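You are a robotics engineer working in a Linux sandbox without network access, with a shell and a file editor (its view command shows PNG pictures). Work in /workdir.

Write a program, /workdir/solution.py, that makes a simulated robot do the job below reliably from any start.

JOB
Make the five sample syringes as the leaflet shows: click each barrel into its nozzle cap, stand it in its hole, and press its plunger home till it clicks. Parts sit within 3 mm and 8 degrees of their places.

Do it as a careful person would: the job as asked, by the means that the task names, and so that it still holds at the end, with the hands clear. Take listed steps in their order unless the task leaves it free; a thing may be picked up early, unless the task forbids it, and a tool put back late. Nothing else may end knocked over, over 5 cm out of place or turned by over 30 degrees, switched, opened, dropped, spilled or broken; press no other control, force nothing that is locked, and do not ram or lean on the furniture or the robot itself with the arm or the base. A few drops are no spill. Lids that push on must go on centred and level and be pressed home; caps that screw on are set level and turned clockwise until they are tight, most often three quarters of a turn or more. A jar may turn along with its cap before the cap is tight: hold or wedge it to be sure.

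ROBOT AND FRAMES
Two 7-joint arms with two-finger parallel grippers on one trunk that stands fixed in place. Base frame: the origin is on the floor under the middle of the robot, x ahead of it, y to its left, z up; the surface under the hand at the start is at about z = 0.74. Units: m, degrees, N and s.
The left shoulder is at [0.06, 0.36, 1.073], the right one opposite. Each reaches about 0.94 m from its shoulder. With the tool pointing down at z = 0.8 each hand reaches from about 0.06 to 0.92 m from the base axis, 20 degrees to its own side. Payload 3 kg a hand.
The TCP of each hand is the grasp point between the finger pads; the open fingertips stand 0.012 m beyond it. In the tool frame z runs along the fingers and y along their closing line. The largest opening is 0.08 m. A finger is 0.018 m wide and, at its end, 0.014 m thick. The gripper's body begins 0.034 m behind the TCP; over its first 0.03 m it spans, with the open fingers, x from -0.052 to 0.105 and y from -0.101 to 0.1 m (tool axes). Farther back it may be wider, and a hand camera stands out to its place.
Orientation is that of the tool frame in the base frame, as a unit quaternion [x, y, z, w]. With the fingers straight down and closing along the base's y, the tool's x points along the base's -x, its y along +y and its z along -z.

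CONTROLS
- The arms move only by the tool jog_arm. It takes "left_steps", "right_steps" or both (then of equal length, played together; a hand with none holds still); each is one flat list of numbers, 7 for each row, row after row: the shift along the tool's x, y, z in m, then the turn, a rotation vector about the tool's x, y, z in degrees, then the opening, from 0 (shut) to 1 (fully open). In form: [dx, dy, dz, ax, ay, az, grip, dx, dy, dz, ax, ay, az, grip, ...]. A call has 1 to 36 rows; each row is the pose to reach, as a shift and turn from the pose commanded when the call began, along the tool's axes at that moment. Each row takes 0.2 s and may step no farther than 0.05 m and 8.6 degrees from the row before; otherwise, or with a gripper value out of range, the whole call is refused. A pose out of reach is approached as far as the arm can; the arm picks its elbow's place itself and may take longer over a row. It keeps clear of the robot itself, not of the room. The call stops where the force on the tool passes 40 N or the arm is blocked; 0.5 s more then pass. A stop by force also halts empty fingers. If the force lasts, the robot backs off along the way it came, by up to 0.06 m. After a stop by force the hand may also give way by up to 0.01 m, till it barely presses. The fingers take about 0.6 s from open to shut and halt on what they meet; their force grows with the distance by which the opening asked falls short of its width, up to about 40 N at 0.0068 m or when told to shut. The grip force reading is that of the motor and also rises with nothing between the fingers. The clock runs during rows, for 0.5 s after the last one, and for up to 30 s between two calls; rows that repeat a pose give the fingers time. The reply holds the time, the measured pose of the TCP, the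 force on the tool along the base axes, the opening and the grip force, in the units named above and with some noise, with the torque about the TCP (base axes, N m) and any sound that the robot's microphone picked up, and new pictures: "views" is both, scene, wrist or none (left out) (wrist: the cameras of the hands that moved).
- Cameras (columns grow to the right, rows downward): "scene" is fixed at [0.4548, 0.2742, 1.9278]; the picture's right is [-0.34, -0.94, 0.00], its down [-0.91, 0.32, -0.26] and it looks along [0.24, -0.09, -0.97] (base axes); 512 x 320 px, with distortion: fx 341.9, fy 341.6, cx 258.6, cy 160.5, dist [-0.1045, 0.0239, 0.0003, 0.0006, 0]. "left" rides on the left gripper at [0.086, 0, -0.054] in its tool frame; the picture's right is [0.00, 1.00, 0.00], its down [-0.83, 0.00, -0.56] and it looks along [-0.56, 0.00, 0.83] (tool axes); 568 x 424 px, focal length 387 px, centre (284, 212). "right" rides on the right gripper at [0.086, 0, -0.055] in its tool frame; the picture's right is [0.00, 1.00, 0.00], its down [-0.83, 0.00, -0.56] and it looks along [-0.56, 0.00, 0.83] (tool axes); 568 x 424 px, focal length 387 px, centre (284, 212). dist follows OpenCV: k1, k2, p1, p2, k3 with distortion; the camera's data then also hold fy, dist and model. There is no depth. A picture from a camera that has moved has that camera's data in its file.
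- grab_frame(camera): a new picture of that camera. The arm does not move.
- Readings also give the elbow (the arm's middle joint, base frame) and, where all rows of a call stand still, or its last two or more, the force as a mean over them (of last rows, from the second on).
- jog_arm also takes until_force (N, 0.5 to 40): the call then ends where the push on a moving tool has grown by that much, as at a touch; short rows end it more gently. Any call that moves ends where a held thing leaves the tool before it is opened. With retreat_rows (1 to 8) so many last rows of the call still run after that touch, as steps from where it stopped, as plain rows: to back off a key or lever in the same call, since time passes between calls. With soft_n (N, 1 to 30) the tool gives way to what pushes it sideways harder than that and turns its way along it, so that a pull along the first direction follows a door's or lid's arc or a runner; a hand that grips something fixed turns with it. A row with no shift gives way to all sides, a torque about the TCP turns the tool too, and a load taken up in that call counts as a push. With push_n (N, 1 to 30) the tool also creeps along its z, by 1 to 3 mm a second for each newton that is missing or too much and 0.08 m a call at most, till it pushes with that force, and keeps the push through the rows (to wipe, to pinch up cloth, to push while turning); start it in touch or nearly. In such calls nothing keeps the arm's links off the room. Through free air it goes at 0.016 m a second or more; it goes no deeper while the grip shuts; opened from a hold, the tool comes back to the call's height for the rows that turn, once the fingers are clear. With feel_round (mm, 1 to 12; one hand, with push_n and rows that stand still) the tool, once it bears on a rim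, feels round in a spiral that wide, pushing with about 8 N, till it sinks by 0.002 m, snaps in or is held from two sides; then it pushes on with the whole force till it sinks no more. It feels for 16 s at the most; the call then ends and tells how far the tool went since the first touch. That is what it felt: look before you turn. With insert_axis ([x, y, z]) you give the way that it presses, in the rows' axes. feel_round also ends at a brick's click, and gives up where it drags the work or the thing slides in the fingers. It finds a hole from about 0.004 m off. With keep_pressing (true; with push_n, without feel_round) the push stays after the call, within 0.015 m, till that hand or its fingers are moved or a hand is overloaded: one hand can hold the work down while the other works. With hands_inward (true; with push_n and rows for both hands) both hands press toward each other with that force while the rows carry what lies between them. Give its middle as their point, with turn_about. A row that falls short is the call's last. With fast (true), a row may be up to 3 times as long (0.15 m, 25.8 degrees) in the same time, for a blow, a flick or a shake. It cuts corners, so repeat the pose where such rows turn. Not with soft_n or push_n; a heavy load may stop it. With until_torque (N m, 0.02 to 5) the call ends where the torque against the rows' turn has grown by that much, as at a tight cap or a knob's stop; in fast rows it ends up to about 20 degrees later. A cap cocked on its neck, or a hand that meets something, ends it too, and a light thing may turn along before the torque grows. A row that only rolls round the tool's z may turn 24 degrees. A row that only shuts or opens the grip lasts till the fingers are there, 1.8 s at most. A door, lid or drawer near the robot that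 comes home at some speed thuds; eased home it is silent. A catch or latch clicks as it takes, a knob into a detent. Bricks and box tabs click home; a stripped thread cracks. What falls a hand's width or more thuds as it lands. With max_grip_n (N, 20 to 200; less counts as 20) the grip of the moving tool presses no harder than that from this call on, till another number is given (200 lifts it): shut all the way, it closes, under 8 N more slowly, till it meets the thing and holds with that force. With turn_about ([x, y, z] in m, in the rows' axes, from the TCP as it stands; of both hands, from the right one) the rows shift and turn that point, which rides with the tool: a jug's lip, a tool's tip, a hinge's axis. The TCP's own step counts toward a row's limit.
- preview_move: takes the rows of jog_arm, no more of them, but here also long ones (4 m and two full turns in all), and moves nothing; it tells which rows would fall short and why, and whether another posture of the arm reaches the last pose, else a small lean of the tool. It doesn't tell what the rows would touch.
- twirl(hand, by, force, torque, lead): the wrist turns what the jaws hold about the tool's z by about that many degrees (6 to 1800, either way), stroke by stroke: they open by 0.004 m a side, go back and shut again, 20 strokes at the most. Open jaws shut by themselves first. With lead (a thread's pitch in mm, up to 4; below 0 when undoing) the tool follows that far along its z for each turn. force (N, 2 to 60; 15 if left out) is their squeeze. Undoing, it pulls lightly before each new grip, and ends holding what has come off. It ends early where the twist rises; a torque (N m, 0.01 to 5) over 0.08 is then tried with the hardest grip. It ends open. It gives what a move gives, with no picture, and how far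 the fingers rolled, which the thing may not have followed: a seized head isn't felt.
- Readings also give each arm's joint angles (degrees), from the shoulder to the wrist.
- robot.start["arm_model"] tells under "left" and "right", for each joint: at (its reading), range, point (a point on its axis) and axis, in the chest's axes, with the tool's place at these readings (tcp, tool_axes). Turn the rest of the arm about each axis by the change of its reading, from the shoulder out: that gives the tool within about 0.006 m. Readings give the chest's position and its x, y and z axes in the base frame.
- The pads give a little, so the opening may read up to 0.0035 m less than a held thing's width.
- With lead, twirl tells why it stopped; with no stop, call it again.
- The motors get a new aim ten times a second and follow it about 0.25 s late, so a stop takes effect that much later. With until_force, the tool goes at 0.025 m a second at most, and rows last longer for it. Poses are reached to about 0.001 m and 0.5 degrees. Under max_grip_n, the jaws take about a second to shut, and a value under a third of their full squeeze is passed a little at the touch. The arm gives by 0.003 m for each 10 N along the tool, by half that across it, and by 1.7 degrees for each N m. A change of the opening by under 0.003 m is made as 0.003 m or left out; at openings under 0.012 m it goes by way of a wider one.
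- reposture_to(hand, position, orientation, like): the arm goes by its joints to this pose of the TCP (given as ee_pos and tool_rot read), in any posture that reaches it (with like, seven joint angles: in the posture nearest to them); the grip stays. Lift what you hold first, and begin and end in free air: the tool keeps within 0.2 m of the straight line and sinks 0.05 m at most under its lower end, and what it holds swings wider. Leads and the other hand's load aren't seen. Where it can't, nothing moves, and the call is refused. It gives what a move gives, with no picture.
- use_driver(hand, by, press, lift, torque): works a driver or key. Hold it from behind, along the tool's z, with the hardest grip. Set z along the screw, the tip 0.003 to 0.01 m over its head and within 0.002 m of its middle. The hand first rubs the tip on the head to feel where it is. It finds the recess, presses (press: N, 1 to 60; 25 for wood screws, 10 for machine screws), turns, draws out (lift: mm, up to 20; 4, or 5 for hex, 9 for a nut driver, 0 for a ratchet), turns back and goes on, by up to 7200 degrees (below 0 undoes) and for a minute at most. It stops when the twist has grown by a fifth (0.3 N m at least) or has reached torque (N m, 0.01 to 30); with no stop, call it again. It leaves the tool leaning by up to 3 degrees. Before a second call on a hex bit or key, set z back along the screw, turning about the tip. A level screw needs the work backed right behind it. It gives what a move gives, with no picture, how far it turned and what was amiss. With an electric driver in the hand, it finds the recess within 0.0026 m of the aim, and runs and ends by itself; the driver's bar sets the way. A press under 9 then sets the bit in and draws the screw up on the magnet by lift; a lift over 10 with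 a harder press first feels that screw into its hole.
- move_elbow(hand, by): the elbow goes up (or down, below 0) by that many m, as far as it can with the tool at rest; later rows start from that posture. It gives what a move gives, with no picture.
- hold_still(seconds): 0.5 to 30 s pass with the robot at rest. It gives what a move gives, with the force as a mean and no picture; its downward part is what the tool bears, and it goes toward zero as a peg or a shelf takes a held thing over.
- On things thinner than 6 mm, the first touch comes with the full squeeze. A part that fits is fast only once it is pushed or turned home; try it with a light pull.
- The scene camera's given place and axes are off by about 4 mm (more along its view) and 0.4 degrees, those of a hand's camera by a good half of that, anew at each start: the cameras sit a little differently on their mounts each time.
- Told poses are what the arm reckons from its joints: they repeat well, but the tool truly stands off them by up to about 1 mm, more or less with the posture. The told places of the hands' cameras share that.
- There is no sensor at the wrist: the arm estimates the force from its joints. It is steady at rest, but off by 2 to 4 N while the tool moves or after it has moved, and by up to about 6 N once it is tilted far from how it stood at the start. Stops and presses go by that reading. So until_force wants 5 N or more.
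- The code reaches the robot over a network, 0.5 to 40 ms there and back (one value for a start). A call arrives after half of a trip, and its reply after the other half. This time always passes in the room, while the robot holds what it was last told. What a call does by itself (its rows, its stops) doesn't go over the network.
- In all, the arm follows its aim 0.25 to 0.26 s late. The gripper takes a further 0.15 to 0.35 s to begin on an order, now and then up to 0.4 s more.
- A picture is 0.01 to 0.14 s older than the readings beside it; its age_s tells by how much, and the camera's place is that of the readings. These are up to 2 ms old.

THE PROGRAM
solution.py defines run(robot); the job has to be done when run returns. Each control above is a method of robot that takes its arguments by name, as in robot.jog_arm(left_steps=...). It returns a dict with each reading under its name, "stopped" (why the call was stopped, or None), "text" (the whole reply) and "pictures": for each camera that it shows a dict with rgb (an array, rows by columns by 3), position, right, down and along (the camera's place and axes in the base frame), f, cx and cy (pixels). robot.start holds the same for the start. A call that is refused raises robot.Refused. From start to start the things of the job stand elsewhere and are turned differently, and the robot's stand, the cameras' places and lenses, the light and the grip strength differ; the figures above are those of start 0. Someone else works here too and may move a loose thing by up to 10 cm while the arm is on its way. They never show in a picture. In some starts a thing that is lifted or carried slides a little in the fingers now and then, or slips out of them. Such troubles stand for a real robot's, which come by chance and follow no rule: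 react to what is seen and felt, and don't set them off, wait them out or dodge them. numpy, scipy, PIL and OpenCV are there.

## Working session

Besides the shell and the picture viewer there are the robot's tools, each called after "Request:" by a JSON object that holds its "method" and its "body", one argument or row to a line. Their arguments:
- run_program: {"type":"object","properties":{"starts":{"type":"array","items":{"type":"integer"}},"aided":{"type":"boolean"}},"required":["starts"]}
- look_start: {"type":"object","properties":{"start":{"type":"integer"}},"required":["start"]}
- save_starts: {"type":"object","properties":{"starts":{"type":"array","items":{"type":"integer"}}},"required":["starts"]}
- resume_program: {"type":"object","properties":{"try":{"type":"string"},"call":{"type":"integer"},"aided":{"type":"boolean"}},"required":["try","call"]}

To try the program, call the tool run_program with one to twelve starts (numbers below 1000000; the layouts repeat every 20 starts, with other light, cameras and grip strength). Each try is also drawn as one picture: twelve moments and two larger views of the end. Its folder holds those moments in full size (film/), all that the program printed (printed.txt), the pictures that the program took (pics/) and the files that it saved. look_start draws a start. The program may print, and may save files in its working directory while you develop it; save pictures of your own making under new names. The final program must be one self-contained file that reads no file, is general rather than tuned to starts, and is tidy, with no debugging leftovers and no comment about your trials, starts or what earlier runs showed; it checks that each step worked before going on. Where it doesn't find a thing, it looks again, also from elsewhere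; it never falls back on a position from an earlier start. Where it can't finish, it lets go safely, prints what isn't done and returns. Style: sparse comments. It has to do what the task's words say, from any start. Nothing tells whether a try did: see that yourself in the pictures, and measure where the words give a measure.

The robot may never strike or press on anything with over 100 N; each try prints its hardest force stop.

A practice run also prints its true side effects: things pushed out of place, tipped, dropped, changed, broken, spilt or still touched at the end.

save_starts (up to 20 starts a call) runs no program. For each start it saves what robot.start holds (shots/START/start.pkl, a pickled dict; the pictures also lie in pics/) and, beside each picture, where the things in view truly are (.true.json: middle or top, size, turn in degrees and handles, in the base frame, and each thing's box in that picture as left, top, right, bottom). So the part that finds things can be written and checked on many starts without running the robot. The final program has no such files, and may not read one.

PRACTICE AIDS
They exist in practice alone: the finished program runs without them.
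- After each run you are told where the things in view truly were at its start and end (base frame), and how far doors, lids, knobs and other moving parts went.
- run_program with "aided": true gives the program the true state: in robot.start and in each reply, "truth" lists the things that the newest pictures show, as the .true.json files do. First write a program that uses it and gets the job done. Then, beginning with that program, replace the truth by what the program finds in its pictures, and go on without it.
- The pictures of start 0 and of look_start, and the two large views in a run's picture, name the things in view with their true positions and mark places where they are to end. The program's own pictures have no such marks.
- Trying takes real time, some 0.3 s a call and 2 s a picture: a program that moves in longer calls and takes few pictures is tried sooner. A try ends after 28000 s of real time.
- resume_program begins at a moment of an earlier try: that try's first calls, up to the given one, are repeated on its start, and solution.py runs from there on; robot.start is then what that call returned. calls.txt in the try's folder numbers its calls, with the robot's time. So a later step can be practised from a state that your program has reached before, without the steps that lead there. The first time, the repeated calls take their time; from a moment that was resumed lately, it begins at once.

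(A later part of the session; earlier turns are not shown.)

```bash
cd /workdir && cat src/a_model.py src/b_vision.py
```

```text
"""Assembles five sample syringes with two arms, guided by the hand cameras."""
import copy
import functools
import itertools

import cv2
import numpy as np
from scipy.sparse.csgraph import dijkstra
from scipy.spatial.transform import Rotation

MM = 1e-3
TABLE_Z = 0.74
UP = np.array([0.0, 0.0, 1.0])
HANDS = ("left", "right")
SIZES = ("5 ml", "10 ml", "20 ml", "30 ml", "60 ml")

# Surfaces: the five size colours come first. Each has a tint (RGB over its largest channel) and a brightness.
WHITE, GREY, DARK, HOLE, TABLE, PAPER, ROBOT = range(5, 12)
LOOKS = np.array([[1, .30, .31, .62], [.22, .47, 1, .65], [1, .83, .27, .75], [.35, 1, .58, .5], [1, .5, .22, .75],
                  [.93, .94, 1, .92], [.92, .92, 1, .5], [.88, .9, 1, .32], [.88, .9, 1, .08], [.57, .75, 1, .5],
                  [1, 1, .95, .5], [.95, .95, 1, .6]])
LABELS = np.array([0, 1, 2, 3, 4, WHITE, WHITE, DARK, DARK, TABLE, WHITE, WHITE])
CORNER, CELL = np.array([0.42, -0.86]), 4 * MM

BARREL_L = np.array([78, 104, 110, 118, 136]) * MM
BODY_R = np.array([7.2, 8.9, 11.0, 12.8, 15.3]) * MM
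FLANGE_R = BODY_R + 4.9 * MM
NOZZLE_R = np.array([1.75, 2.35, 2.95, 3.55, 4.15]) * MM
NOZZLE_L = 12 * MM
CAP_R = np.array([5.85, 6.45, 7.05, 7.65, 8.3]) * MM
CAP_L = 26 * MM
PLUNGER_L = BARREL_L + 1 * MM
PISTON_R = BODY_R - 1.05 * MM
DISC_R = BODY_R + 3 * MM
PITCH = 54 * MM
RACK_H = 64 * MM
CAPPED = 14 * MM  # the nozzle's tip over the foot of its clicked cap
SEATED = 18 * MM  # the same tip over the foot of the rack
PRESSED = 15 * MM  # the foot of the clicked plunger over that tip
TABLE_SPAN = np.array([[-0.22, -0.65], [0.3, 0.65]])  # the bench around the rack, which is bolted to it
LEAFLET_LEAN = 20


def unit(v):
    v = np.asarray(v, float)
    return v / np.maximum(np.linalg.norm(v, axis=-1, keepdims=True), 1e-12)


def spaced(low, high, step):
    return np.linspace(low, high, int(np.ceil((high - low) / step)) + 1)


def turn(rotvec):
    return Rotation.from_rotvec(rotvec).as_matrix()


def about(axis, degrees):
    return turn(np.asarray(axis, float) * np.radians(degrees))


def heading(degrees):
    return np.array([np.cos(np.radians(degrees)), np.sin(np.radians(degrees)), 0.0])


def frame(z, x=None):
    z = unit(z)
    if x is None:
        x = np.eye(3)[np.argmin(abs(z))]
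    x = unit(x - z * (z @ x))
    return np.column_stack([x, np.cross(z, x), z])


def pose(position=(0, 0, 0), rotation=None):
    T = np.eye(4)
    T[:3, 3] = position
    if rotation is not None:
        T[:3, :3] = rotation
    return T


def apply(T, points):
    return np.asarray(points) @ T[:3, :3].T + T[:3, 3]


def local(T, points):
    return (np.asarray(points) - T[:3, 3]) @ T[:3, :3]


def apply_all(poses, points):
    return points @ poses[:, :3, :3].transpose(0, 2, 1) + poses[:, None, :3, 3]


def swing(a, b):
    """The smallest turn that takes the direction a to b."""
    normal = np.cross(a, b)
    return turn(unit(normal) * np.arctan2(np.linalg.norm(normal), a @ b))


def difference(A, B):
    """The shift and the rotation vector in degrees, along the axes of A, that lead from pose A to B."""
    return local(A, B[:3, 3]), Rotation.from_matrix(A[:3, :3].T @ B[:3, :3]).as_rotvec(degrees=True)


def shifted(T, shift):
    T = np.array(T)
    T[..., :3, 3] += shift
    return T


DOWN = frame(-UP, np.array([-1.0, 0, 0]))
CAMERA = pose([0.0856, 0, -0.0546], frame([-0.562, 0, 0.827], np.array([0, 1.0, 0])))
END_FOR_END = pose(UP * (CAP_L + 1.2 * MM), about([1, 0, 0], 180))


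def box(low, high, surface=ROBOT):
    low, high = np.array(low) * MM, np.array(high) * MM
    return (low + high) / 2, (high - low) / 2, surface


class Thing:
    """A rigid body of rods along its z (z0, z1, radius, surface), boxes and holes (x, y, z, radius)."""

    def __init__(self, kind, size=None, rods=(), boxes=(), holes=()):
        self.kind, self.size = kind, size
        self.rods, self.boxes, self.holes = list(rods), list(boxes), list(holes)
        self.T = None
        self.hand = None

    def __str__(self):
        return self.kind if self.size is None else f"{SIZES[self.size]} {self.kind}"

    def at(self, T):
        other = copy.copy(self)
        other.T, other.hand = T, None
        return other

    def world(self, tools):
        return tools[self.hand] @ self.T if self.hand else self.T

    @property
    def top(self):
        return max(z1 for _, z1, _, _ in self.rods)

    @property
    def foot(self):
        return min(z0 for z0, _, _, _ in self.rods)

    @property
    def middle(self):
        return UP * (self.foot + self.top) / 2 if self.rods else self.boxes[0][0]

    @property
    def place(self):
        return apply(self.T, self.middle)

    def below(self, rise):
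        """How far the rods reach below the origin when the axis has that upward part."""
        flat = np.sqrt(np.maximum(1 - rise ** 2, 0))
        return np.max([r * flat - z * rise for z0, z1, r, _ in self.rods for z in (z0, z1)], 0)

    def skin(self, step):
        points = []
        for z0, z1, r, _ in self.rods:
            rings = [(z, r) for z in spaced(z0, z1, step)] + [(z, q) for z in (z0, z1) for q in np.arange(0, r, step)]
            points += [UP * z + q * heading(a) for z, q in rings for a in spaced(0, 360, 57 * step / max(q, 1e-4))[1:]]
        for centre, half, _ in self.boxes:
            cells = np.stack(np.meshgrid(*[spaced(-h, h, step) for h in half]), -1).reshape(-1, 3)
            points += list(centre + cells[(abs(cells) > half - 1e-6).any(1)])
        return np.array(points)

    def distance(self, points):
        """The distance of points from the thing, below zero inside it."""
        p = local(self.T, points)
        across = np.hypot(p[..., 0], p[..., 1])
        gaps = [np.stack([across - r, abs(p[..., 2] - (z0 + z1) / 2) - (z1 - z0) / 2], -1) for z0, z1, r, _ in self.rods]
        gaps += [abs(p - centre) - half for centre, half, _ in self.boxes]
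        return np.min([np.linalg.norm(np.maximum(g, 0), axis=-1) + np.minimum(g.max(-1), 0) for g in gaps], 0)


def make_barrel(i):
    top, r = BARREL_L[i], BODY_R[i]
    return Thing("barrel", i, rods=[(0.3 * MM, 12.35 * MM, NOZZLE_R[i], WHITE), (12.35 * MM, top - 14.5 * MM, r, WHITE),
                                    (top - 14.5 * MM, top - 5.4 * MM, r, i), (top - 5.4 * MM, top - 3.5 * MM, r, WHITE),
                                    (top - 3.5 * MM, top - 0.6 * MM, FLANGE_R[i], WHITE)])


def make_cap(i):
    return Thing("cap", i, rods=[(1.4 * MM, CAP_L - 0.2 * MM, CAP_R[i], i)], holes=[(0, 0, CAP_L - 1.15 * MM, CAP_R[i] - 3.65 * MM)])


def make_plunger(i):
    top = PLUNGER_L[i]
    return Thing("plunger", i, rods=[(1.6 * MM, 8 * MM, PISTON_R[i], i), (8 * MM, top - 3.5 * MM, 0.82 * PISTON_R[i], WHITE),
                                     (top - 3.5 * MM, top - 0.9 * MM, DISC_R[i], i)])


def make_rack():
    labels = [box((-30.1, 88 - 54 * i, 2), (-29, 128 - 54 * i, 18), i) for i in range(5)]
    posts = [box((-4.5, y - 4.5, 20), (4.5, y + 4.5, 67.5), ROBOT) for y in (-140, 140)]
    return Thing("rack", boxes=[box((-30, -150, 0), (30, 150, 20), GREY), box((-24, -150, 58), (24, 150, 64), GREY),
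                                box((-15, -170, 0), (15, 170, 4), GREY)] + labels + posts,
                 holes=[(0, (2 - i) * PITCH, 17 * MM, CAP_R[i] + 0.53 * MM) for i in range(5)])


def make_holder(kind, length, width, height, radii):
    return Thing(kind, boxes=[box((-width / 2, -length / 2, 0), (width / 2, length / 2, height), DARK)],
                 holes=[(0, (k - 2) * PITCH, (height - 0.8) * MM, r) for k, r in enumerate(radii)])


def make_holders():
    return [make_holder("cap holder", 260, 70, 18, CAP_R[[1, 4, 0, 2, 3]] + 0.7 * MM),
            make_holder("barrel holder", 270, 60, 36, BODY_R[[2, 0, 4, 3, 1]] + 0.9 * MM),
            make_holder("plunger holder", 270, 60, 34, PISTON_R[[1, 3, 4, 0, 2]] + 0.8 * MM)]


def make_leaflet():
    """The front sheet of the leaflet's stand, which leans back by LEAFLET_LEAN."""
    return Thing("leaflet", boxes=[box((0, -210, 0), (2, 210, 281), PAPER)])


def make_hand(width):
    half = width / 2 / MM
    boxes = [box((-22, -102, -62), (22, 102, -34)), box((-32, -104, -128), (32, 105, -62)),
             box((-75, -75, -150), (0, 0, -108)), box((-52, -17, -77), (-20, 17, -42)),
             box((78, -14, -80), (101, 14, -44)), box((101, -14, -78), (114, 14, -52)), box((20, -8, -98), (90, 8, -62))]
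    for side, (x, y0, y1, z0, z1) in itertools.product((1, -1), ((9, 0, 14.5, 0, 12), (9, 0, 20, -13, 0), (11, 7, 26, -34, -13))):
        low, high = sorted([side * (half + y0), side * (half + y1)])
        boxes.append(box((-x, low, z0), (x, high, z1)))
    return Thing("hand", rods=[(-0.29, -0.128, 0.047, ROBOT)], boxes=boxes)


@functools.lru_cache(None)
def hand_skin(millimetres, coarse=1):
    hand = make_hand(millimetres * MM)
    pieces = ((Thing("wrist", rods=hand.rods), 14), (Thing("palm", boxes=hand.boxes[:-6]), 9), (Thing("fingers", boxes=hand.boxes[-6:]), 4.5))
    points = np.vstack([piece.skin(coarse * step * MM) for piece, step in pieces])
    return points[hand.at(np.eye(4)).distance(points) > -0.5 * MM]


def features(rgb):
    top = np.maximum(rgb.max(-1, keepdims=True), 1.0)
    return np.concatenate([(rgb + 6) / (top + 6), 0.45 * np.log((top + 6) / 255)], -1)


NOMINAL = np.column_stack([LOOKS[:, :3], 0.45 * np.log(LOOKS[:, 3])])


def classify(rgb):
    """Labels each pixel as a size colour, TABLE, WHITE or DARK, judged against the table around it."""
    h, s, v = cv2.split(cv2.cvtColor(cv2.GaussianBlur(rgb, (0, 0), 0.7) / 255, cv2.COLOR_RGB2HSV))
    table = (abs(h - 216) < 10) & (s > 0.3) & (s < 0.54)
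    sums = cv2.resize(np.dstack([s * table, v * table, table]), None, fx=0.125, fy=0.125, interpolation=cv2.INTER_AREA)
    sums = cv2.GaussianBlur(sums, (0, 0), 5) + 0.02 * sums.mean((0, 1)) + 1e-4 * np.array([0.42, 0.5, 1])
    table_s, table_v = cv2.split(cv2.resize(sums[..., :2] / sums[..., 2:], h.shape[::-1]))
    labels = np.where(v > 0.83 * table_v, WHITE, DARK).astype(np.uint8)
    lit = v > 0.25 * table_v
    labels[lit & (abs(h - 218) < 14) & (s > 0.27)] = TABLE
    vivid = (s > table_s + 0.13) | ((s > table_s + 0.03) & (s * v > 1.55 * table_s * table_v))
    for size, (hue, spread, strong) in enumerate(((356, 14, s > 0.38), (223, 12, vivid), (53, 15, s > 0.3),
                                                  (145, 30, s > 0.3), (24, 14, s > 0.35))):
        labels[lit & (abs((h - hue + 180) % 360 - 180) < spread) & strong] = size
    return labels


class Camera:
    """A hand camera: its place in the tool frame, refined as it works, and its white balance from the open pads."""

    def __init__(self, hand, picture):
        self.hand, self.mount = hand, CAMERA.copy()
        pads = picture["rgb"][335:385, np.r_[75:125, 445:495]].reshape(-1, 3)
        cast = pads[pads.max(1) < 245].sum(0) + 1.0
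        self.gain = cast.max() / cast


class View:
    """A hand camera's picture with the tool poses, the finger opening and the other arm's shape at its time."""

    def __init__(self, camera, picture, tools, width, other_arm):
        self.camera, self.hand, self.tools, self.width, self.other_arm = camera, camera.hand, dict(tools), width, other_arm
        balanced = (picture["rgb"] * camera.gain).astype(np.float32)
        self.rgb = np.minimum(balanced, 255)
        self.f = picture["f"]
        self.centre = np.array([picture["cx"], picture["cy"]]) - 0.5
        self.surfaces = classify(np.where(balanced.min(-1, keepdims=True) > 200, self.rgb, balanced))

    @property
    def T(self):
        return self.tools[self.hand] @ self.camera.mount

    @property
    def eye(self):
        return self.T[:3, 3]

    def moved(self, shift):
        other = copy.copy(self)
        other.tools = {**self.tools, self.hand: shifted(self.tools[self.hand], shift)}
        return other

    def project(self, points):
        q = local(self.T, points)
        return q[..., :2] / np.maximum(q[..., 2:], 1e-3) * self.f + self.centre

    def rays(self, uv):
        q = (np.asarray(uv, float) - self.centre) / self.f
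        return unit(np.concatenate([q, np.ones_like(q[..., :1])], -1) @ self.T[:3, :3].T)

    def surface_at(self, uv):
        u, v = np.moveaxis(np.clip(np.rint(uv), 0, np.array(self.surfaces.shape[::-1]) - 1).astype(int), -1, 0)
        return self.surfaces[v, u]

    def shows(self, uv, border=4):
        """Tells which pixels lie in the picture and clear of the camera's own fingers."""
        rows, columns = self.rgb.shape[:2]
        u, v = uv[..., 0], uv[..., 1]
        gap = self.width / 2
        inner = (gap - 2.5 * MM) * self.f / 0.108 - border
        outer = (gap + 18 * MM) * self.f / 0.098 + border + 1.1 * np.maximum(v - 320, 0)
        aside = abs(u - self.centre[0])
        fingers = (v > 302 - border) & (aside > inner) & (aside < outer)
        return (u > border) & (u < columns - 1 - border) & (v > border) & (v < rows - 1 - border) & ~fingers


def sample(image, uv):
    flat = np.asarray(uv, np.float32).reshape(-1, 1, 2)
    parts = [cv2.remap(image, flat[k:k + 30000], None, cv2.INTER_LINEAR, borderMode=cv2.BORDER_REPLICATE)
             for k in range(0, len(flat), 30000)]
    return np.concatenate(parts).reshape(uv.shape[:-1] + image.shape[2:])


def cast(things, tools, eye, rays):
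    """Returns, for each ray, the distance, the index of the thing (-1: the table) and the surface it meets."""
    reach = np.where(rays[:, 2] < -1e-3, (TABLE_Z - 4 * MM - eye[2]) / np.minimum(rays[:, 2], -1e-3), 9.0)
    owner, surface = np.full(len(rays), -1), np.full(len(rays), TABLE)
    for k, thing in enumerate(things):
        T = thing.world(tools)
        o, d = local(T, eye), rays @ T[:3, :3]
        d = np.where(abs(d) < 1e-9, 1e-9, d)
        spans = []
        if thing.rods:
            a, b = (d[:, :2] ** 2).sum(1), d[:, :2] @ o[:2]
        for z0, z1, r, s in thing.rods:
            square = b * b - a * (o[:2] @ o[:2] - r * r)
            if square.max(initial=-1) > 0:
                root = np.where(square > 0, np.sqrt(abs(square)), -1)
                t0, t1 = (z0 - o[2]) / d[:, 2], (z1 - o[2]) / d[:, 2]
                spans.append((np.maximum((-b - root) / a, np.minimum(t0, t1)),
                              np.minimum((root - b) / a, np.maximum(t0, t1)), s))
        for centre, half, s in thing.boxes:
            middle, extent = (centre - o) / d, half / abs(d)
            spans.append(((middle - extent).max(1), (middle + extent).min(1), s))
        for enter, leave, s in spans:
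            hit = (enter < leave) & (enter > 0) & (enter < reach)
            reach[hit], owner[hit], surface[hit] = enter[hit], k, s
    return reach, owner, surface


def outline(thing, eye, step):
    """Points on the thing's edges and silhouette as seen from `eye` (all in its frame): point, tangent, tag."""
    rows = []

    def add(points, tangents, tag):
        rows.append(np.column_stack([points, np.broadcast_to(tangents, points.shape), np.full(len(points), tag)]))

    def line(a, b, tag, inset, spacing):
        length = np.linalg.norm(b - a)
        t = np.linspace(inset, length - inset, max(1, int(length / spacing))) / length
        add(a + t[:, None] * (b - a), unit(b - a), tag)

    def circle(centre, r, tag):
        a = np.linspace(0, 2 * np.pi, max(10, int(2 * np.pi * r / step)), endpoint=False)
        radial = np.column_stack([np.cos(a), np.sin(a), 0 * a])
        add(centre + r * radial, np.cross(UP, radial), tag)

    away, bearing = np.hypot(*eye[:2]), np.degrees(np.arctan2(eye[1], eye[0]))
    for k, (z0, z1, r, s) in enumerate(thing.rods):
        if thing.kind == "plunger" and s == WHITE:
            continue
        circle(UP * z0, r, 10 * k)
        circle(UP * z1, r, 10 * k + 1)
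        if away > r and z1 - z0 > 2.8 * MM:
            for side in (1, -1):
                radial = r * heading(bearing + side * np.degrees(np.arccos(r / away)))
                line(radial + UP * z0, radial + UP * z1, 10 * k + 2, 1.3 * MM, step)
    for k, (centre, half, _) in enumerate(thing.boxes):
        for axis, a, b in itertools.product(range(3), (1, -1), (1, -1)):
            if half[axis] > 2.5 * MM:
                line(centre + half * np.roll([-1, a, b], axis), centre + half * np.roll([1, a, b], axis), 100 + k,
                     1.5 * MM, step * (3 if half[axis] > 0.05 else 1))
    for k, (x, y, z, r) in enumerate(thing.holes):
        if eye[2] > z + 0.3 * np.hypot(eye[0] - x, eye[1] - y):
            circle(np.array([x, y, z]), r, -1 - k)
    rows = np.vstack(rows)
    return rows[:, :3], rows[:, 3:6], rows[:, 6].astype(int)


def match_edges(view, thing, others, reach):
    """Finds the thing's visible edges within `reach` pixels of where its pose puts them."""
    T, eye = thing.world(view.tools), view.eye
    distance = max(np.linalg.norm(T[:3, 3] - eye), 0.1)
    own, tangents, tags = outline(thing, local(T, eye), 3.5 * distance / view.f)
    points = apply(T, own)
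    uv = view.project(points)
    keep = view.shows(uv, reach + 2)
    if not keep.any():
        return None
    own, points, tangents, tags, uv = own[keep], points[keep], tangents[keep] @ T[:3, :3].T, tags[keep], uv[keep]
    along = unit(view.project(points + 1e-4 * tangents) - uv)
    normal = along[:, ::-1] * [1, -1]
    scene = [thing] + [o for o in others if o is not thing] + view.other_arm
    depth, owner, surface = (x.reshape(4, -1) for x in cast(
        scene, view.tools, eye, view.rays(np.vstack([uv + t * normal for t in (-0.5, 0.5, -2, 2)]))))
    span = np.linalg.norm(points - eye, axis=1)
    hidden = (depth[:2] < span - np.where(owner[:2] == 0, 0.02, 0.002)).any(0) | (depth[:2] < span - 0.003).all(0)
    for k in np.unique(tags[tags < 0]):
        rim = tags == k
        inward = ((view.project(apply(T, thing.holes[-1 - k][:3])) - uv[rim]) * normal[rim]).sum(1) > 0
        for side in (0, 2):
            surface[side + inward, np.flatnonzero(rim)] = HOLE
    contrast = NOMINAL[surface[1]] - NOMINAL[surface[0]]
    contrast[tags < 0, :3] = 0
    keep = (~hidden & (owner[:2] == 0).any(0) & (np.linalg.norm(contrast, axis=1) > 0.15)
            & (surface[:2] == surface[2:]).all(0) & (surface != ROBOT).all(0))
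    if not keep.any():
        return None
    own, tags, uv, along, normal, contrast = (x[keep] for x in (own, tags, uv, along, normal, contrast))
    surface = surface[:2, keep]

    t = np.arange(-2 * int(reach) - 6, 2 * int(reach) + 7) / 2
    grid = uv[:, None, None] + t[:, None, None] * normal[:, None, None] + np.array([-1, 0, 1])[:, None] * along[:, None, None]
    rgb = sample(view.rgb, grid).mean(2)
    look = features(rgb)
    before, after = (look[:, 1:-11] + look[:, 3:-9]) / 2, (look[:, 9:-3] + look[:, 11:-1]) / 2
    change = (look[:, 8:-4] - look[:, 4:-8] + after - before) / 2
    # Along shallow rays the table glares or ends, so the contrast may lie either way.
    shallow = (view.rays(uv)[:, 2:] > -0.75) & (tags >= 0)[:, None]
    strength = np.maximum(np.einsum("ntk,nk->nt", change, unit(contrast)), 0.7 * shallow * np.linalg.norm(change, axis=2))
    stray = sum(((side[..., :3] - NOMINAL[s, None, :3]) ** 2).sum(-1) * (s <= WHITE)[:, None]
                for side, s in zip((before, after), surface))
    merit = strength * np.exp(-stray / 0.5) * np.exp(-0.35 * (t[6:-6] / reach) ** 2)
    rows, best = np.arange(len(uv)), merit.argmax(1)
    found = (merit[rows, best] > 0.07) & (best > 0) & (best < merit.shape[1] - 1)
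    near = rgb[rows[:, None], best[:, None] + np.arange(13)]
    level = np.einsum("ntk,nk->nt", near, unit(near[:, 9:12].mean(1) - near[:, 1:4].mean(1)))
    slope = level[:, 2:] - level[:, :-2]
    peak = 2 + slope[:, 2:-2].argmax(1)
    weight = np.maximum(slope - 0.4 * slope[rows, peak, None], 0) * (abs(np.arange(11) - peak[:, None]) <= 3) + 1e-9
    shift = t[6 + best] + ((weight * np.arange(11)).sum(1) / weight.sum(1) - 5) / 2
    bright = np.clip((near[:, 9:12].mean((1, 2)) - near[:, 1:4].mean((1, 2))) / 100, -1, 1)
    worth = np.minimum(12 / (tags[:, None] == tags).sum(1), 1) if thing.rods else np.ones(len(tags))
    return dict(own=own[found], normal=normal[found], uv=(uv + shift[:, None] * normal)[found], worth=worth[found],
                weight=np.minimum(merit[rows, best] / 0.25, 1)[found], bright=bright[found], expected=worth.sum())


def fit(free, views, others=(), reaches=(6, 3, 2), mounts=None, drift=0.0):
    """Fits poses to the edges in the views.

    `free` maps each thing to the spread allowed for its shift and turn along the base axes (the tool's if it is
    held); `mounts` does so for the cameras, and `drift` for the place of the hand in each view. Returns, for each
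    thing, how much of its edge was met and how much was expected.
    """
    things = list(free)
    cameras = list({v.hand: v.camera for v in views}.values()) if mounts is not None else []
    first_view = 6 * len(things) + 6 * len(cameras)
    per_view = [[d, d, d, 0.3] for d in np.broadcast_to(drift, len(views))]
    spread = np.concatenate([free[t] for t in things] + [mounts] * len(cameras) + per_view) + 1e-7
    total = np.zeros(len(spread))
    for reach in reaches:
        matches = [(i, j, match_edges(v, t, others, reach)) for i, t in enumerate(things) for j, v in enumerate(views)]
        matches = [m for m in matches if m[2]]
        for scale in (reach / 2, reach / 3, reach / 4, reach / 4):
            H, g = np.diag(spread ** -2.0), total / spread ** 2
            for i, j, m in matches:
                thing, view = things[i], views[j]
                T, C = thing.world(view.tools), view.T
                points = apply(T, m["own"])
                q = local(C, points)
                at = first_view + 4 * j
                m["miss"] = ((view.project(points) - m["uv"]) * m["normal"]).sum(1) + total[at + 3] * m["bright"]
                pull = view.f / q[:, 2:] * np.column_stack([m["normal"], -(m["normal"] * q[:, :2]).sum(1) / q[:, 2]])
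                push = pull @ C[:3, :3].T
                carrier = view.tools[thing.hand] if thing.hand else pose(thing.place)
                axes, pivot = carrier[:3, :3], carrier[:3, 3]
                J = [push @ axes, np.cross(points - pivot, push) @ axes, -push * (thing.hand != view.hand), m["bright"]]
                index = [*range(6 * i, 6 * i + 6), *range(at, at + 4)]
                if cameras:
                    J += [-pull, -np.cross(q, pull)]
                    start = 6 * (len(things) + cameras.index(view.camera))
                    index += range(start, start + 6)
                J = np.column_stack(J)
                w = m["weight"] / (1 + (m["miss"] / scale) ** 2) ** 2 / 0.8 ** 2
                H[np.ix_(index, index)] += J.T @ (J * w[:, None])
                g[index] += J.T @ (w * m["miss"])
            step = -spread * np.linalg.solve(H * np.outer(spread, spread), g * spread)
            total += step
            for thing, s in zip(things, step[:6 * len(things)].reshape(-1, 6)):
                pivot = np.zeros(3) if thing.hand else thing.place
                thing.T = pose(pivot + s[:3], turn(s[3:])) @ shifted(thing.T, -pivot)
            for camera, s in zip(cameras, step[6 * len(things):first_view].reshape(-1, 6)):
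                camera.mount = camera.mount @ pose(s[:3], turn(s[3:]))
            views = [view.moved(s[:3]) for view, s in zip(views, step[first_view:].reshape(-1, 4))]
    met = {t: np.zeros(2) for t in things}
    for i, _, m in matches:
        met[things[i]] += m["worth"] @ (abs(m["miss"]) < 1), m["expected"]
    return met
```

```bash
cd /workdir && cat src/b_wfind.py src/c_arm.py
```

```text
def presence(thing, views, others):
    """For the thing's coloured and its plain parts: the pixels that speak for it, and those that could."""
    counts = np.zeros((2, 2))
    others = [o for o in others if o is not thing]
    skin = thing.skin(0.02)
    for view in views:
        uv = view.project(apply(thing.world(view.tools), skin))
        if not view.shows(uv).any():
            continue
        low, high = np.maximum(uv.min(0) - 5, 0), np.minimum(uv.max(0) + 5, view.surfaces.shape[::-1])
        step = max(1, np.sqrt(np.prod(high - low) / 2000))
        uv = np.stack(np.meshgrid(*[np.arange(a, b, step) for a, b in zip(low, high)]), -1).reshape(-1, 2)
        depth, owner, own = cast([thing], view.tools, view.eye, view.rays(uv))
        uv, depth, own = (x[(owner == 0) & view.shows(uv)] for x in (uv, depth, LABELS[own]))
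        behind, _, other = cast(others + view.other_arm, view.tools, view.eye, view.rays(uv))
        seen, other = view.surface_at(uv), LABELS[other]
        telling = (depth < behind) & (own != other)
        agrees = (seen == own) | (np.isin(seen, (WHITE, DARK)) & (own >= WHITE) & (seen != other))
        for k, part in enumerate((own < WHITE, own >= WHITE)):
            counts[:, k] += step ** 2 * np.array([(telling & part & agrees).sum(), (telling & part).sum()])
    return counts


def share(hits, total, doubt, guess=0.0):
    return (hits + guess * doubt) / (total + doubt)


def likeness(part, views, others, doubt=25):
    """From 0 to 1: how well the views agree with the part's colours, or do not speak against them."""
    return share(*presence(part, views, others), np.array([doubt, 200]), 1).prod()


def overhead(views, height, unseen):
    """Averages the views' fixture masks on a level plane: a grid of CELL from CORNER."""
    cells = np.dstack([np.indices((190, 430)).transpose(1, 2, 0) * CELL + CORNER, np.full((190, 430), TABLE_Z + height)])
    total, count = 1e-3 * unseen, 1e-3
    for view in views:
        uv = view.project(cells)
        shown = view.shows(uv)[..., None]
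        layers = cv2.blur(np.dstack(fixture_masks(view)).astype(np.float32), (3, 3))
        total, count = total + np.atleast_3d(sample(layers, uv)) * shown, count + shown
    return (total / count).astype(np.float32)


def fixture_masks(view):
    value = cv2.blur(view.rgb.max(-1), (3, 3))
    holes = value < 0.55 * cv2.morphologyEx(value, cv2.MORPH_CLOSE, np.ones((45, 45)))
    return view.surfaces != TABLE, view.surfaces == DARK, holes & (view.surfaces == DARK)


def fixture_template(thing, yaw):
    """Weights for the layers of fixture_masks around a fixture that is turned by `yaw`."""
    x, y = np.moveaxis((np.indices((131, 131)).transpose(1, 2, 0) - 65) * CELL @ about(UP, yaw)[:2, :2], -1, 0)

    def block(half_x, half_y, shift=0.0):
        return np.clip(np.minimum(half_x - abs(x - shift), half_y - abs(y)) / CELL + 0.5, 0, 1)

    def mean(mask):
        return mask / mask.sum()

    if thing.kind == "leaflet":
        sheet = block(0.035, 0.21, 0.035)
        edge = mean(block(0.006, 0.21, 0.006)) - mean(block(0.006, 0.21, -0.006))
        ends = mean(block(0.012, 0.25, 0.012) - block(0.012, 0.22, 0.012))
        return [mean(sheet) + edge - 0.5 * ends, 0 * x, 0 * x]
    half = thing.boxes[1 if thing.kind == "rack" else 0][1]
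    face = block(half[0], half[1])
    rim = mean(block(half[0] + 0.016, half[1] + 0.016) - face)
    if thing.kind == "rack":
        return [1.5 * mean(face) - 1.5 * rim, -0.7 * mean(face), -mean(face)]
    holes = sum(np.clip((r - np.hypot(x - hx, y - hy)) / CELL + 0.5, 0, 1) for hx, hy, _, r in thing.holes)
    return [0.5 * mean(face) - 0.5 * rim, 0.3 * mean(face), (2 * holes - face) / holes.sum()]


def find_fixture(thing, views, others):
    """Finds the rack, a holder or the leaflet by its look from above; returns the pose or None."""
    height = {"leaflet": 0, "rack": RACK_H}.get(thing.kind, 2 * thing.boxes[0][1][2])
    layers = overhead(views, height, 1 if thing.kind == "rack" else 0.5)
    lean = about([0, 1, 0], LEAFLET_LEAN * (thing.kind == "leaflet"))
    guesses = []
    for yaw in np.arange(-180, 180, 4) if "holder" in thing.kind else np.arange(-45, 46, 3):
        score = sum(cv2.filter2D(layers[..., k], -1, w.astype(np.float32)) for k, w in enumerate(fixture_template(thing, yaw)))
        for _ in range(2):
            i, j = np.unravel_index(score.argmax(), score.shape)
            T = pose([*(CORNER + CELL * np.array([i, j])), TABLE_Z], about(UP, yaw) @ lean)
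            if all(o.distance(T[:3, 3] + 0.01 * UP) > 0 for o in others if o.boxes):
                guesses.append((score[i, j], T))
            score[max(i - 10, 0):i + 10, max(j - 25, 0):j + 25] = -9
    results = []
    for T in distinct(guesses, np.array([[0, 0.13, 0], [0, -0.13, 0]]), 0.03, 6):
        trial = thing.at(T)
        met = fit({trial: [0.006, 0.006, 0, 0, 0, 0.05]}, views, others, (9, 5, 3, 2), drift=0.002)[trial]
        results.append((share(*met, 40), trial.T))
        if len(results) >= 2 and max(r[0] for r in results) > 0.55:
            break
    quality, T = max(results, key=lambda r: r[0], default=(0, None))
    find_fixture.q = sorted([r[0] for r in results])[::-1]
    return T if quality > 0.4 else None


def distinct(guesses, marks, apart, count):
    """The best poses among (score, pose) pairs that put the marks in different places."""
    chosen = []
    for _, T in sorted(guesses, key=lambda g: -g[0]):
        if len(chosen) < count and all(abs(apply(T, marks) - apply(C, marks)).max() > apart for C in chosen):
            chosen.append(T)
    return chosen


def colour_spots(size, views, others):
    """Points at which rays through patches of a size's colour meet, apart from those on known things."""
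    eyes, rays = [], []
    for view in views:
        _, _, stats, centres = cv2.connectedComponentsWithStats((view.surfaces == size).astype(np.uint8))
        found = view.rays(centres[1:][(stats[1:, 4] >= 7) & view.shows(centres[1:])])
        rays += list(found)
        eyes += [view.eye] * len(found)
    if len(rays) < 2:
        return []
    eyes, rays = np.array(eyes), np.array(rays)
    a, b = np.triu_indices(len(rays), 1)
    base, normal = eyes[b] - eyes[a], np.cross(rays[a], rays[b])
    sine2 = np.maximum((normal ** 2).sum(1), 1e-9)
    ends = [eyes[k] + rays[k] * ((np.cross(base, rays[m]) * normal).sum(1) / sine2)[:, None] for k, m in ((a, b), (b, a))]
    points = (ends[0] + ends[1]) / 2
    keep = ((np.linalg.norm(ends[0] - ends[1], axis=1) < 0.011) & (sine2 > 0.015) & (np.linalg.norm(base, axis=1) > 0.02)
            & (points[:, 2] > TABLE_Z - 0.01) & (points[:, 2] < TABLE_Z + 0.2))
    for other in others:
        keep &= other.distance(points) > (0.02 if other.kind == "leaflet" else 0.003 if other.size == size else -0.004)
    points, spots = points[keep], []
    while len(points) and len(spots) < 25:
        near = np.linalg.norm(points[:, None] - points, axis=2) < 0.011
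        group = near[near.sum(1).argmax()]
        spots.append(np.median(points[group], 0))
        points = points[~group]
    return spots


def resting_rise(part):
    """The upward part of the axis of a part that lies on the table."""
    rises = np.linspace(-0.15, 0.15, 301)
    return rises[np.argmin(part.below(rises) + rises * part.middle[2])]


def part_guesses(part, spot, views, others):
    """Scored poses that put the part's topmost coloured piece on the spot: upright, lying or leaning."""
    mark = max((z0 + z1) / 2 for z0, z1, _, s in part.rods if s == part.size)
    rest = resting_rise(part)
    slants = [(rest, 30)] if part.kind == "cap" else [(rest, 4)] + [(r, 6) for r in np.sin(np.radians(np.arange(-36, 85, 6)))]
    axes = np.array([UP, -UP] + [heading(a) * np.sqrt(1 - r * r) + r * UP for r, step in slants for a in range(0, 360, step)])
    origins = spot - mark * axes
    air = origins[:, 2] - part.below(axes[:, 2]) - TABLE_Z
    settled = ((abs(axes[:, 2]) == 1) | (axes[:, 2] == rest)) & (abs(air) < 0.012)
    probes = origins[:, None] + axes[:, None] * np.linspace(part.foot + 0.002, part.top - 0.002, 10)[:, None]
    worth = np.full(ROBOT + 1, 0.4)
    worth[[TABLE, WHITE, part.size]] = 0, 0.3 if part.kind == "cap" else 0.9, 1
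    total, count = np.zeros(probes.shape[:2]), np.zeros(probes.shape[:2])
    for view in views:
        if view.shows(view.project(spot), -100):
            uv = view.project(probes)
            shown = view.shows(uv)
            total, count = total + worth[view.surface_at(uv)] * shown, count + shown
    score = share(total, count, 0.3, 0.5).mean(1) + 0.1 * settled + 0.3 * settled * (axes[:, 2] == 1)
    possible = settled | ((air > -0.008) & (air < 0.07))
    for other in others:
        if other.distance(spot) < 0.15:
            possible &= other.distance(probes[:, 3:]).min(1) > -0.003
    origins[:, 2] -= air * settled
    best = [k for k in np.argsort(-score) if possible[k]]
    return [(score[k], pose(origins[k], frame(axes[k]))) for k in best[:12]]


def find_part(part, views, others, hunches=()):
    """Finds a barrel, cap or plunger from its colour or near one of some likely poses; returns the pose or None."""
    results = []
    ends = UP * np.array([[part.foot], [part.top]])
    groups = [part_guesses(part, spot, views, others) for spot in colour_spots(part.size, views, others)]
    for guesses in [[(1, T) for T in hunches]] + sorted(filter(None, groups), key=lambda g: -g[0][0])[:8]:
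        for T in distinct([g for g in guesses if g[0] > 0.5], ends, 0.005 if part.kind == "cap" else 0.012, 5):
            trial = part.at(T)
            near = [v for v in views if v.shows(v.project(apply(T, ends))).any()]
            around = [o for o in others if o.distance(trial.place) < 0.15]
            if share(*presence(trial, near, around), 10, 0.3)[0] < 0.12:
                continue
            met = fit({trial: [0.004] * 3 + [0.08] * 3}, near, around, (7, 4, 2, 2), drift=0.0004)[trial]
            colour, plain = share(*presence(trial, near, around), 20, np.array([0.3, 1]))
            results.append((colour * plain * share(*met, 6), trial.T))
        if results and max(r[0] for r in results) > 0.5:
            break
    quality, T = max(results, key=lambda r: r[0], default=(0, None))
    find_part.q = [quality] + sorted([r[0] for r in results if abs(r[1] - T)[:3, 2:].max() > 0.1])[::-1][:2]
    if quality < 0.25:
        return None
    found = part.at(T)
    if part.kind == "cap" and bore_votes(found, views, others) < 0:
        found.T = T @ END_FOR_END
    return settle(found)


def freedom(thing):
    """The spread of the shift and turn by which a resting thing's pose may be off."""
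    if thing.boxes:
        return [2 * MM, 2 * MM, 0, 0, 0, 0.005]
    if thing.T[2, 2] == 1:
        return [2 * MM, 2 * MM, 0, 0, 0, 0]
    if abs(thing.T[2, 2] - resting_rise(thing)) < 1e-3:
        return [2 * MM, 2 * MM, 0, 0, 0, 0.05]
    return [1 * MM] * 3 + [0.015] * 3


def find_nearby(part, views, others):
    """The pose of a part that may have rolled or slid a little way."""
    def support(trial):
        hits, total = presence(trial, views, others)
        return (2 * hits - total) @ [1, 0.3]

    trials = [part.at(shifted(part.T, [x, y, 0])) for x, y in itertools.product(np.arange(-3, 4) * 5.5 * MM, repeat=2)]
    results = []
    for trial in [part.at(part.T)] + sorted(trials, key=support)[-3:]:
        met = fit({trial: freedom(part)}, views, others, (7, 4, 2))[trial]
        results.append((share(*met, 6) * likeness(trial, views, others), trial.T))
    quality, T = max(results, key=lambda r: r[0])
    return T if quality > max(results[0][0] + 0.1, 0.35) else results[0][1]


def bore_votes(cap, views, others):
    """Above zero if the views show the dark bore at the cap's top, below zero if at its foot."""
    votes = 0.0
    for view, (z, sign) in itertools.product(views, ((cap.top, 1), (cap.foot, -1))):
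        points = apply(cap.T, [UP * z] + [UP * z + 0.82 * CAP_R[cap.size] * heading(a) for a in range(0, 360, 45)])
        facing, uv = sign * unit(view.eye - points[0]) @ cap.T[:3, 2], view.project(points)
        if facing > 0.45 and view.shows(uv).all() and unhidden(points, view.eye, others, view.tools).all():
            value = sample(view.rgb, uv).max(-1)
            votes += sign * facing * np.clip(4 * (0.7 - value[0] / np.median(value[1:])), -1, 1)
    return votes


def unhidden(points, eye, things, tools):
    return cast(things, tools, eye, unit(points - eye))[0] > np.linalg.norm(points - eye, axis=1) - 3 * MM


def settle(part):
    """The part's pose, set exactly onto the table if it stands or lies there."""
    axis, rest = part.T[:3, 2], resting_rise(part)
    if axis[2] > 0.985 and abs(part.T[2, 3] - TABLE_Z) < 2.5 * MM and part.kind != "barrel":
        return pose([*part.place[:2], TABLE_Z])
    flat = lying(part, part.place, np.degrees(np.arctan2(axis[1], axis[0])))
    if abs(axis[2] - rest) * part.top < 2.5 * MM and abs(part.at(flat).place[2] - part.place[2]) < 1.5 * MM:
        return flat
    return shifted(part.T, max(TABLE_Z + part.below(axis[2]) - part.T[2, 3], 0) * UP)


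def lying(part, spot, azimuth):
    rise = resting_rise(part)
    axis = heading(azimuth) * np.sqrt(1 - rise ** 2) + rise * UP
    return pose([*(spot[:2] - axis[:2] * part.middle[2]), TABLE_Z + part.below(rise)], frame(axis))


class Chain:
    """An arm's kinematics for many postures at once; angles in degrees."""

    def __init__(self, model, chest):
        self.home, self.range = np.array(model["at"]), np.array(model["range"])
        self.points, self.axes = apply(chest, model["point"]), unit(model["axis"]) @ chest[:3, :3].T
        self.tool = chest @ pose(model["tcp"], Rotation.from_matrix(np.transpose(model["tool_axes"])).as_matrix())
        self.skew = np.array([np.cross(np.eye(3), a) for a in self.axes])

    def forward(self, q):
        angles = np.radians(np.atleast_2d(q) - self.home)[:, :, None, None]
        n = len(angles)
        R, p = np.broadcast_to(np.eye(3), (n, 3, 3)), np.zeros((n, 3))
        points, axes = np.empty((n, 7, 3)), np.empty((n, 7, 3))
        for j, K in enumerate(self.skew):
            points[:, j], axes[:, j] = R @ self.points[j] + p, R @ self.axes[j]
            R = R @ (np.eye(3) + np.sin(angles[:, j]) * K + (1 - np.cos(angles[:, j])) * (K @ K))
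            p = points[:, j] - R @ self.points[j]
        T = np.tile(np.eye(4), (n, 1, 1))
        T[:, :3, :3], T[:, :3, 3] = R, p
        return T @ self.tool, points, axes

    def solve(self, targets, seeds, margin=4, rounds=30):
        """Returns postures near the seeds, and which of them reach their targets."""
        targets = np.reshape(targets, (-1, 4, 4))
        low, high = self.range[:, 0] + margin, self.range[:, 1] - margin
        low[3] = 28 + margin
        q = np.clip(np.broadcast_to(seeds, (len(targets), 7)), low, high)
        for k in range(rounds):
            T, points, axes = self.forward(q)
            twist = Rotation.from_matrix(targets[:, :3, :3] @ T[:, :3, :3].transpose(0, 2, 1)).as_rotvec()
            error = np.hstack([targets[:, :3, 3] - T[:, :3, 3], 0.25 * twist])
            J = np.concatenate([np.cross(axes, T[:, None, :3, 3] - points), 0.25 * axes], 2)
            relax = np.maximum(low + 20 - q, 0) - np.maximum(q - high + 20, 0)
            relax[:, 2] -= 0.3 * q[:, 2]
            relax = np.radians(relax) * 0.6 * (k < rounds - 6)
            A = J.transpose(0, 2, 1) @ J + 1e-4 * np.eye(6)
            rest = error - np.einsum("njk,nj->nk", J, relax)
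            step = np.degrees(relax + (J @ np.linalg.solve(A, rest[..., None]))[..., 0])
            q = np.clip(q + step / np.maximum(abs(step).max(1, keepdims=True) / 25, 1), low, high)
        return q, np.linalg.norm(error, axis=1) < 0.5 * MM

    def spans(self, targets):
        """Tells for which tool poses the wrist lies within the arm's length."""
        return np.linalg.norm(targets[:, :3, 3] - 0.207 * targets[:, :3, 2] - self.points[0], axis=1) < 0.81

    def postures(self, targets):
        """Solves each target from several seeds; returns arrays by target and seed."""
        targets = np.reshape(targets, (-1, 4, 4))
        seeds = np.tile([0, 25, 0, 100, 0, 55, self.range[6].mean()], (3, 1))
        seeds[:, 6] += [-110, 0, 110]
        q, good = self.solve(np.repeat(targets, 3, 0), np.tile(seeds, (len(targets), 1)))
        return q.reshape(-1, 3, 7), good.reshape(-1, 3)

    def strain(self, q):
        """A cost for postures near a joint's end, near full stretch or with the elbow swung aside."""
        room = np.minimum(q - self.range[:, 0], self.range[:, 1] - q)
        room[:, 3] = np.minimum(room[:, 3], (q[:, 3] - 25) / 2)
        return 3 * np.exp(-room / 7).sum(1) + abs(q[:, 2]) / 100

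    def balls(self, q):
        """Centres and radii of balls around the arm (the first ARM_BALLS) and the hand."""
        T, points, axes = self.forward(q)
        elbow, wrist, across = points[:, 3], points[:, 4], axes[:, 5]
        back = axes[:, 4] * np.sign(((elbow - wrist) * axes[:, 4]).sum(1, keepdims=True))
        arm = [elbow, wrist + 0.3 * back, wrist + 0.2 * back]
        arm += [wrist + a * back + side * b * across for a, b in ((0.1, 0.05), (0, 0.06)) for side in (1, -1)]
        hand = np.array([[0, 0, 0], [0, .06, -.07], [0, -.06, -.07], [.09, 0, -.06], [0, 0, -.15], [0, 0, -.25]])
        return (np.concatenate([np.stack(arm, 1), apply_all(T, hand)], 1),
                np.array([.1, .07, .08, .06, .06, .065, .065, .06, .06, .06, .035, .075, .06]))


def aimed(target, distance, azimuth, elevation):
    """The tool pose whose camera looks at the target along that azimuth, that far below the level."""
    along = heading(azimuth) * np.cos(np.radians(elevation)) - UP * np.sin(np.radians(elevation))
    return pose(target - distance * along, frame(along, heading(azimuth + 90))) @ np.linalg.inv(CAMERA)


MARGINS = np.array([1, 2, 4, 8, 16, 28]) * MM
MARGIN_COST = np.array([np.inf, 5, 2.2, 0.8, 0.3, 0.1, 0])
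ARM_BALLS = 7
SPHERE = unit([d for d in itertools.product((-1, 0, 1), repeat=3) if any(d)])


class Relief:
    """Height maps of things and of the space beside the table, grown by each of MARGINS, in 1 mm cells."""
    corner, shape = np.array([0.44, -1.0]), np.array([700, 2000])

    def __init__(self, things, sides):
        heights = np.zeros(self.shape, np.float32)
        for thing in things:
            if thing.kind == "plunger" and thing.T[2, 3] < TABLE_Z + 2 * MM:
                thing = thing.at(thing.T)
                thing.rods = [(0, thing.top + 2 * MM, DISC_R[thing.size] + 3 * MM, WHITE)]
            cells = self.cells(apply(thing.T, thing.skin(0.008 if thing.rods else 1)))
            window = tuple(slice(max(a - 3, 0), min(b + 4, n)) for a, b, n in zip(cells.min(0), cells.max(0), self.shape))
            flat = np.moveaxis(np.mgrid[window], 0, -1).reshape(-1, 2) * MM + self.corner
            eye = thing.place + 100 * UP
            rays = unit(np.column_stack([flat, np.full(len(flat), TABLE_Z)]) - eye)
            depth, owner, _ = cast([thing], None, eye, rays)
            heights[window] = np.maximum(heights[window], ((eye[2] + depth * rays[:, 2]) * (owner == 0)).reshape(heights[window].shape))
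        y = self.corner[1] + MM * np.arange(self.shape[1])
        heights[:, (y < sides[0]) | (y > sides[1])] = 9
        self.maps = []
        for margin, more in zip(MARGINS, np.rint(np.diff(MARGINS, prepend=0) / MM).astype(int)):
            for radius in [more] if more < 4 else [4] * (more // 4):
                disc = np.hypot(*np.mgrid[-radius:radius + 1, -radius:radius + 1]) < radius + 0.3
                heights = cv2.dilate(heights, disc.astype(np.uint8))
            self.maps.append(np.maximum(heights + np.float32(margin), np.float32(TABLE_Z + 1 * MM)).ravel())

    def cells(self, points):
        return np.clip(np.rint((points[..., :2] - self.corner) / MM).astype(int), 0, self.shape - 1)

    def rises(self, points):
        """How far each set of points has to rise to keep each margin."""
        index = self.cells(points) @ [self.shape[1], 1]
        return np.stack([(heights[index] - points[..., 2]).max(-1) for heights in self.maps], -1)

    def headroom(self, points):
        """Like rises, but the margins are also kept from the table."""
        return np.maximum(self.rises(points), TABLE_Z + MARGINS - points[..., 2].min(-1)[..., None])

    def clears_arm(self, centres, radii):
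        points = centres[:, :ARM_BALLS, None] + radii[:ARM_BALLS, None, None] * SPHERE
        return self.rises(points.reshape(len(centres), -1, 3))[:, 3] <= 0
```

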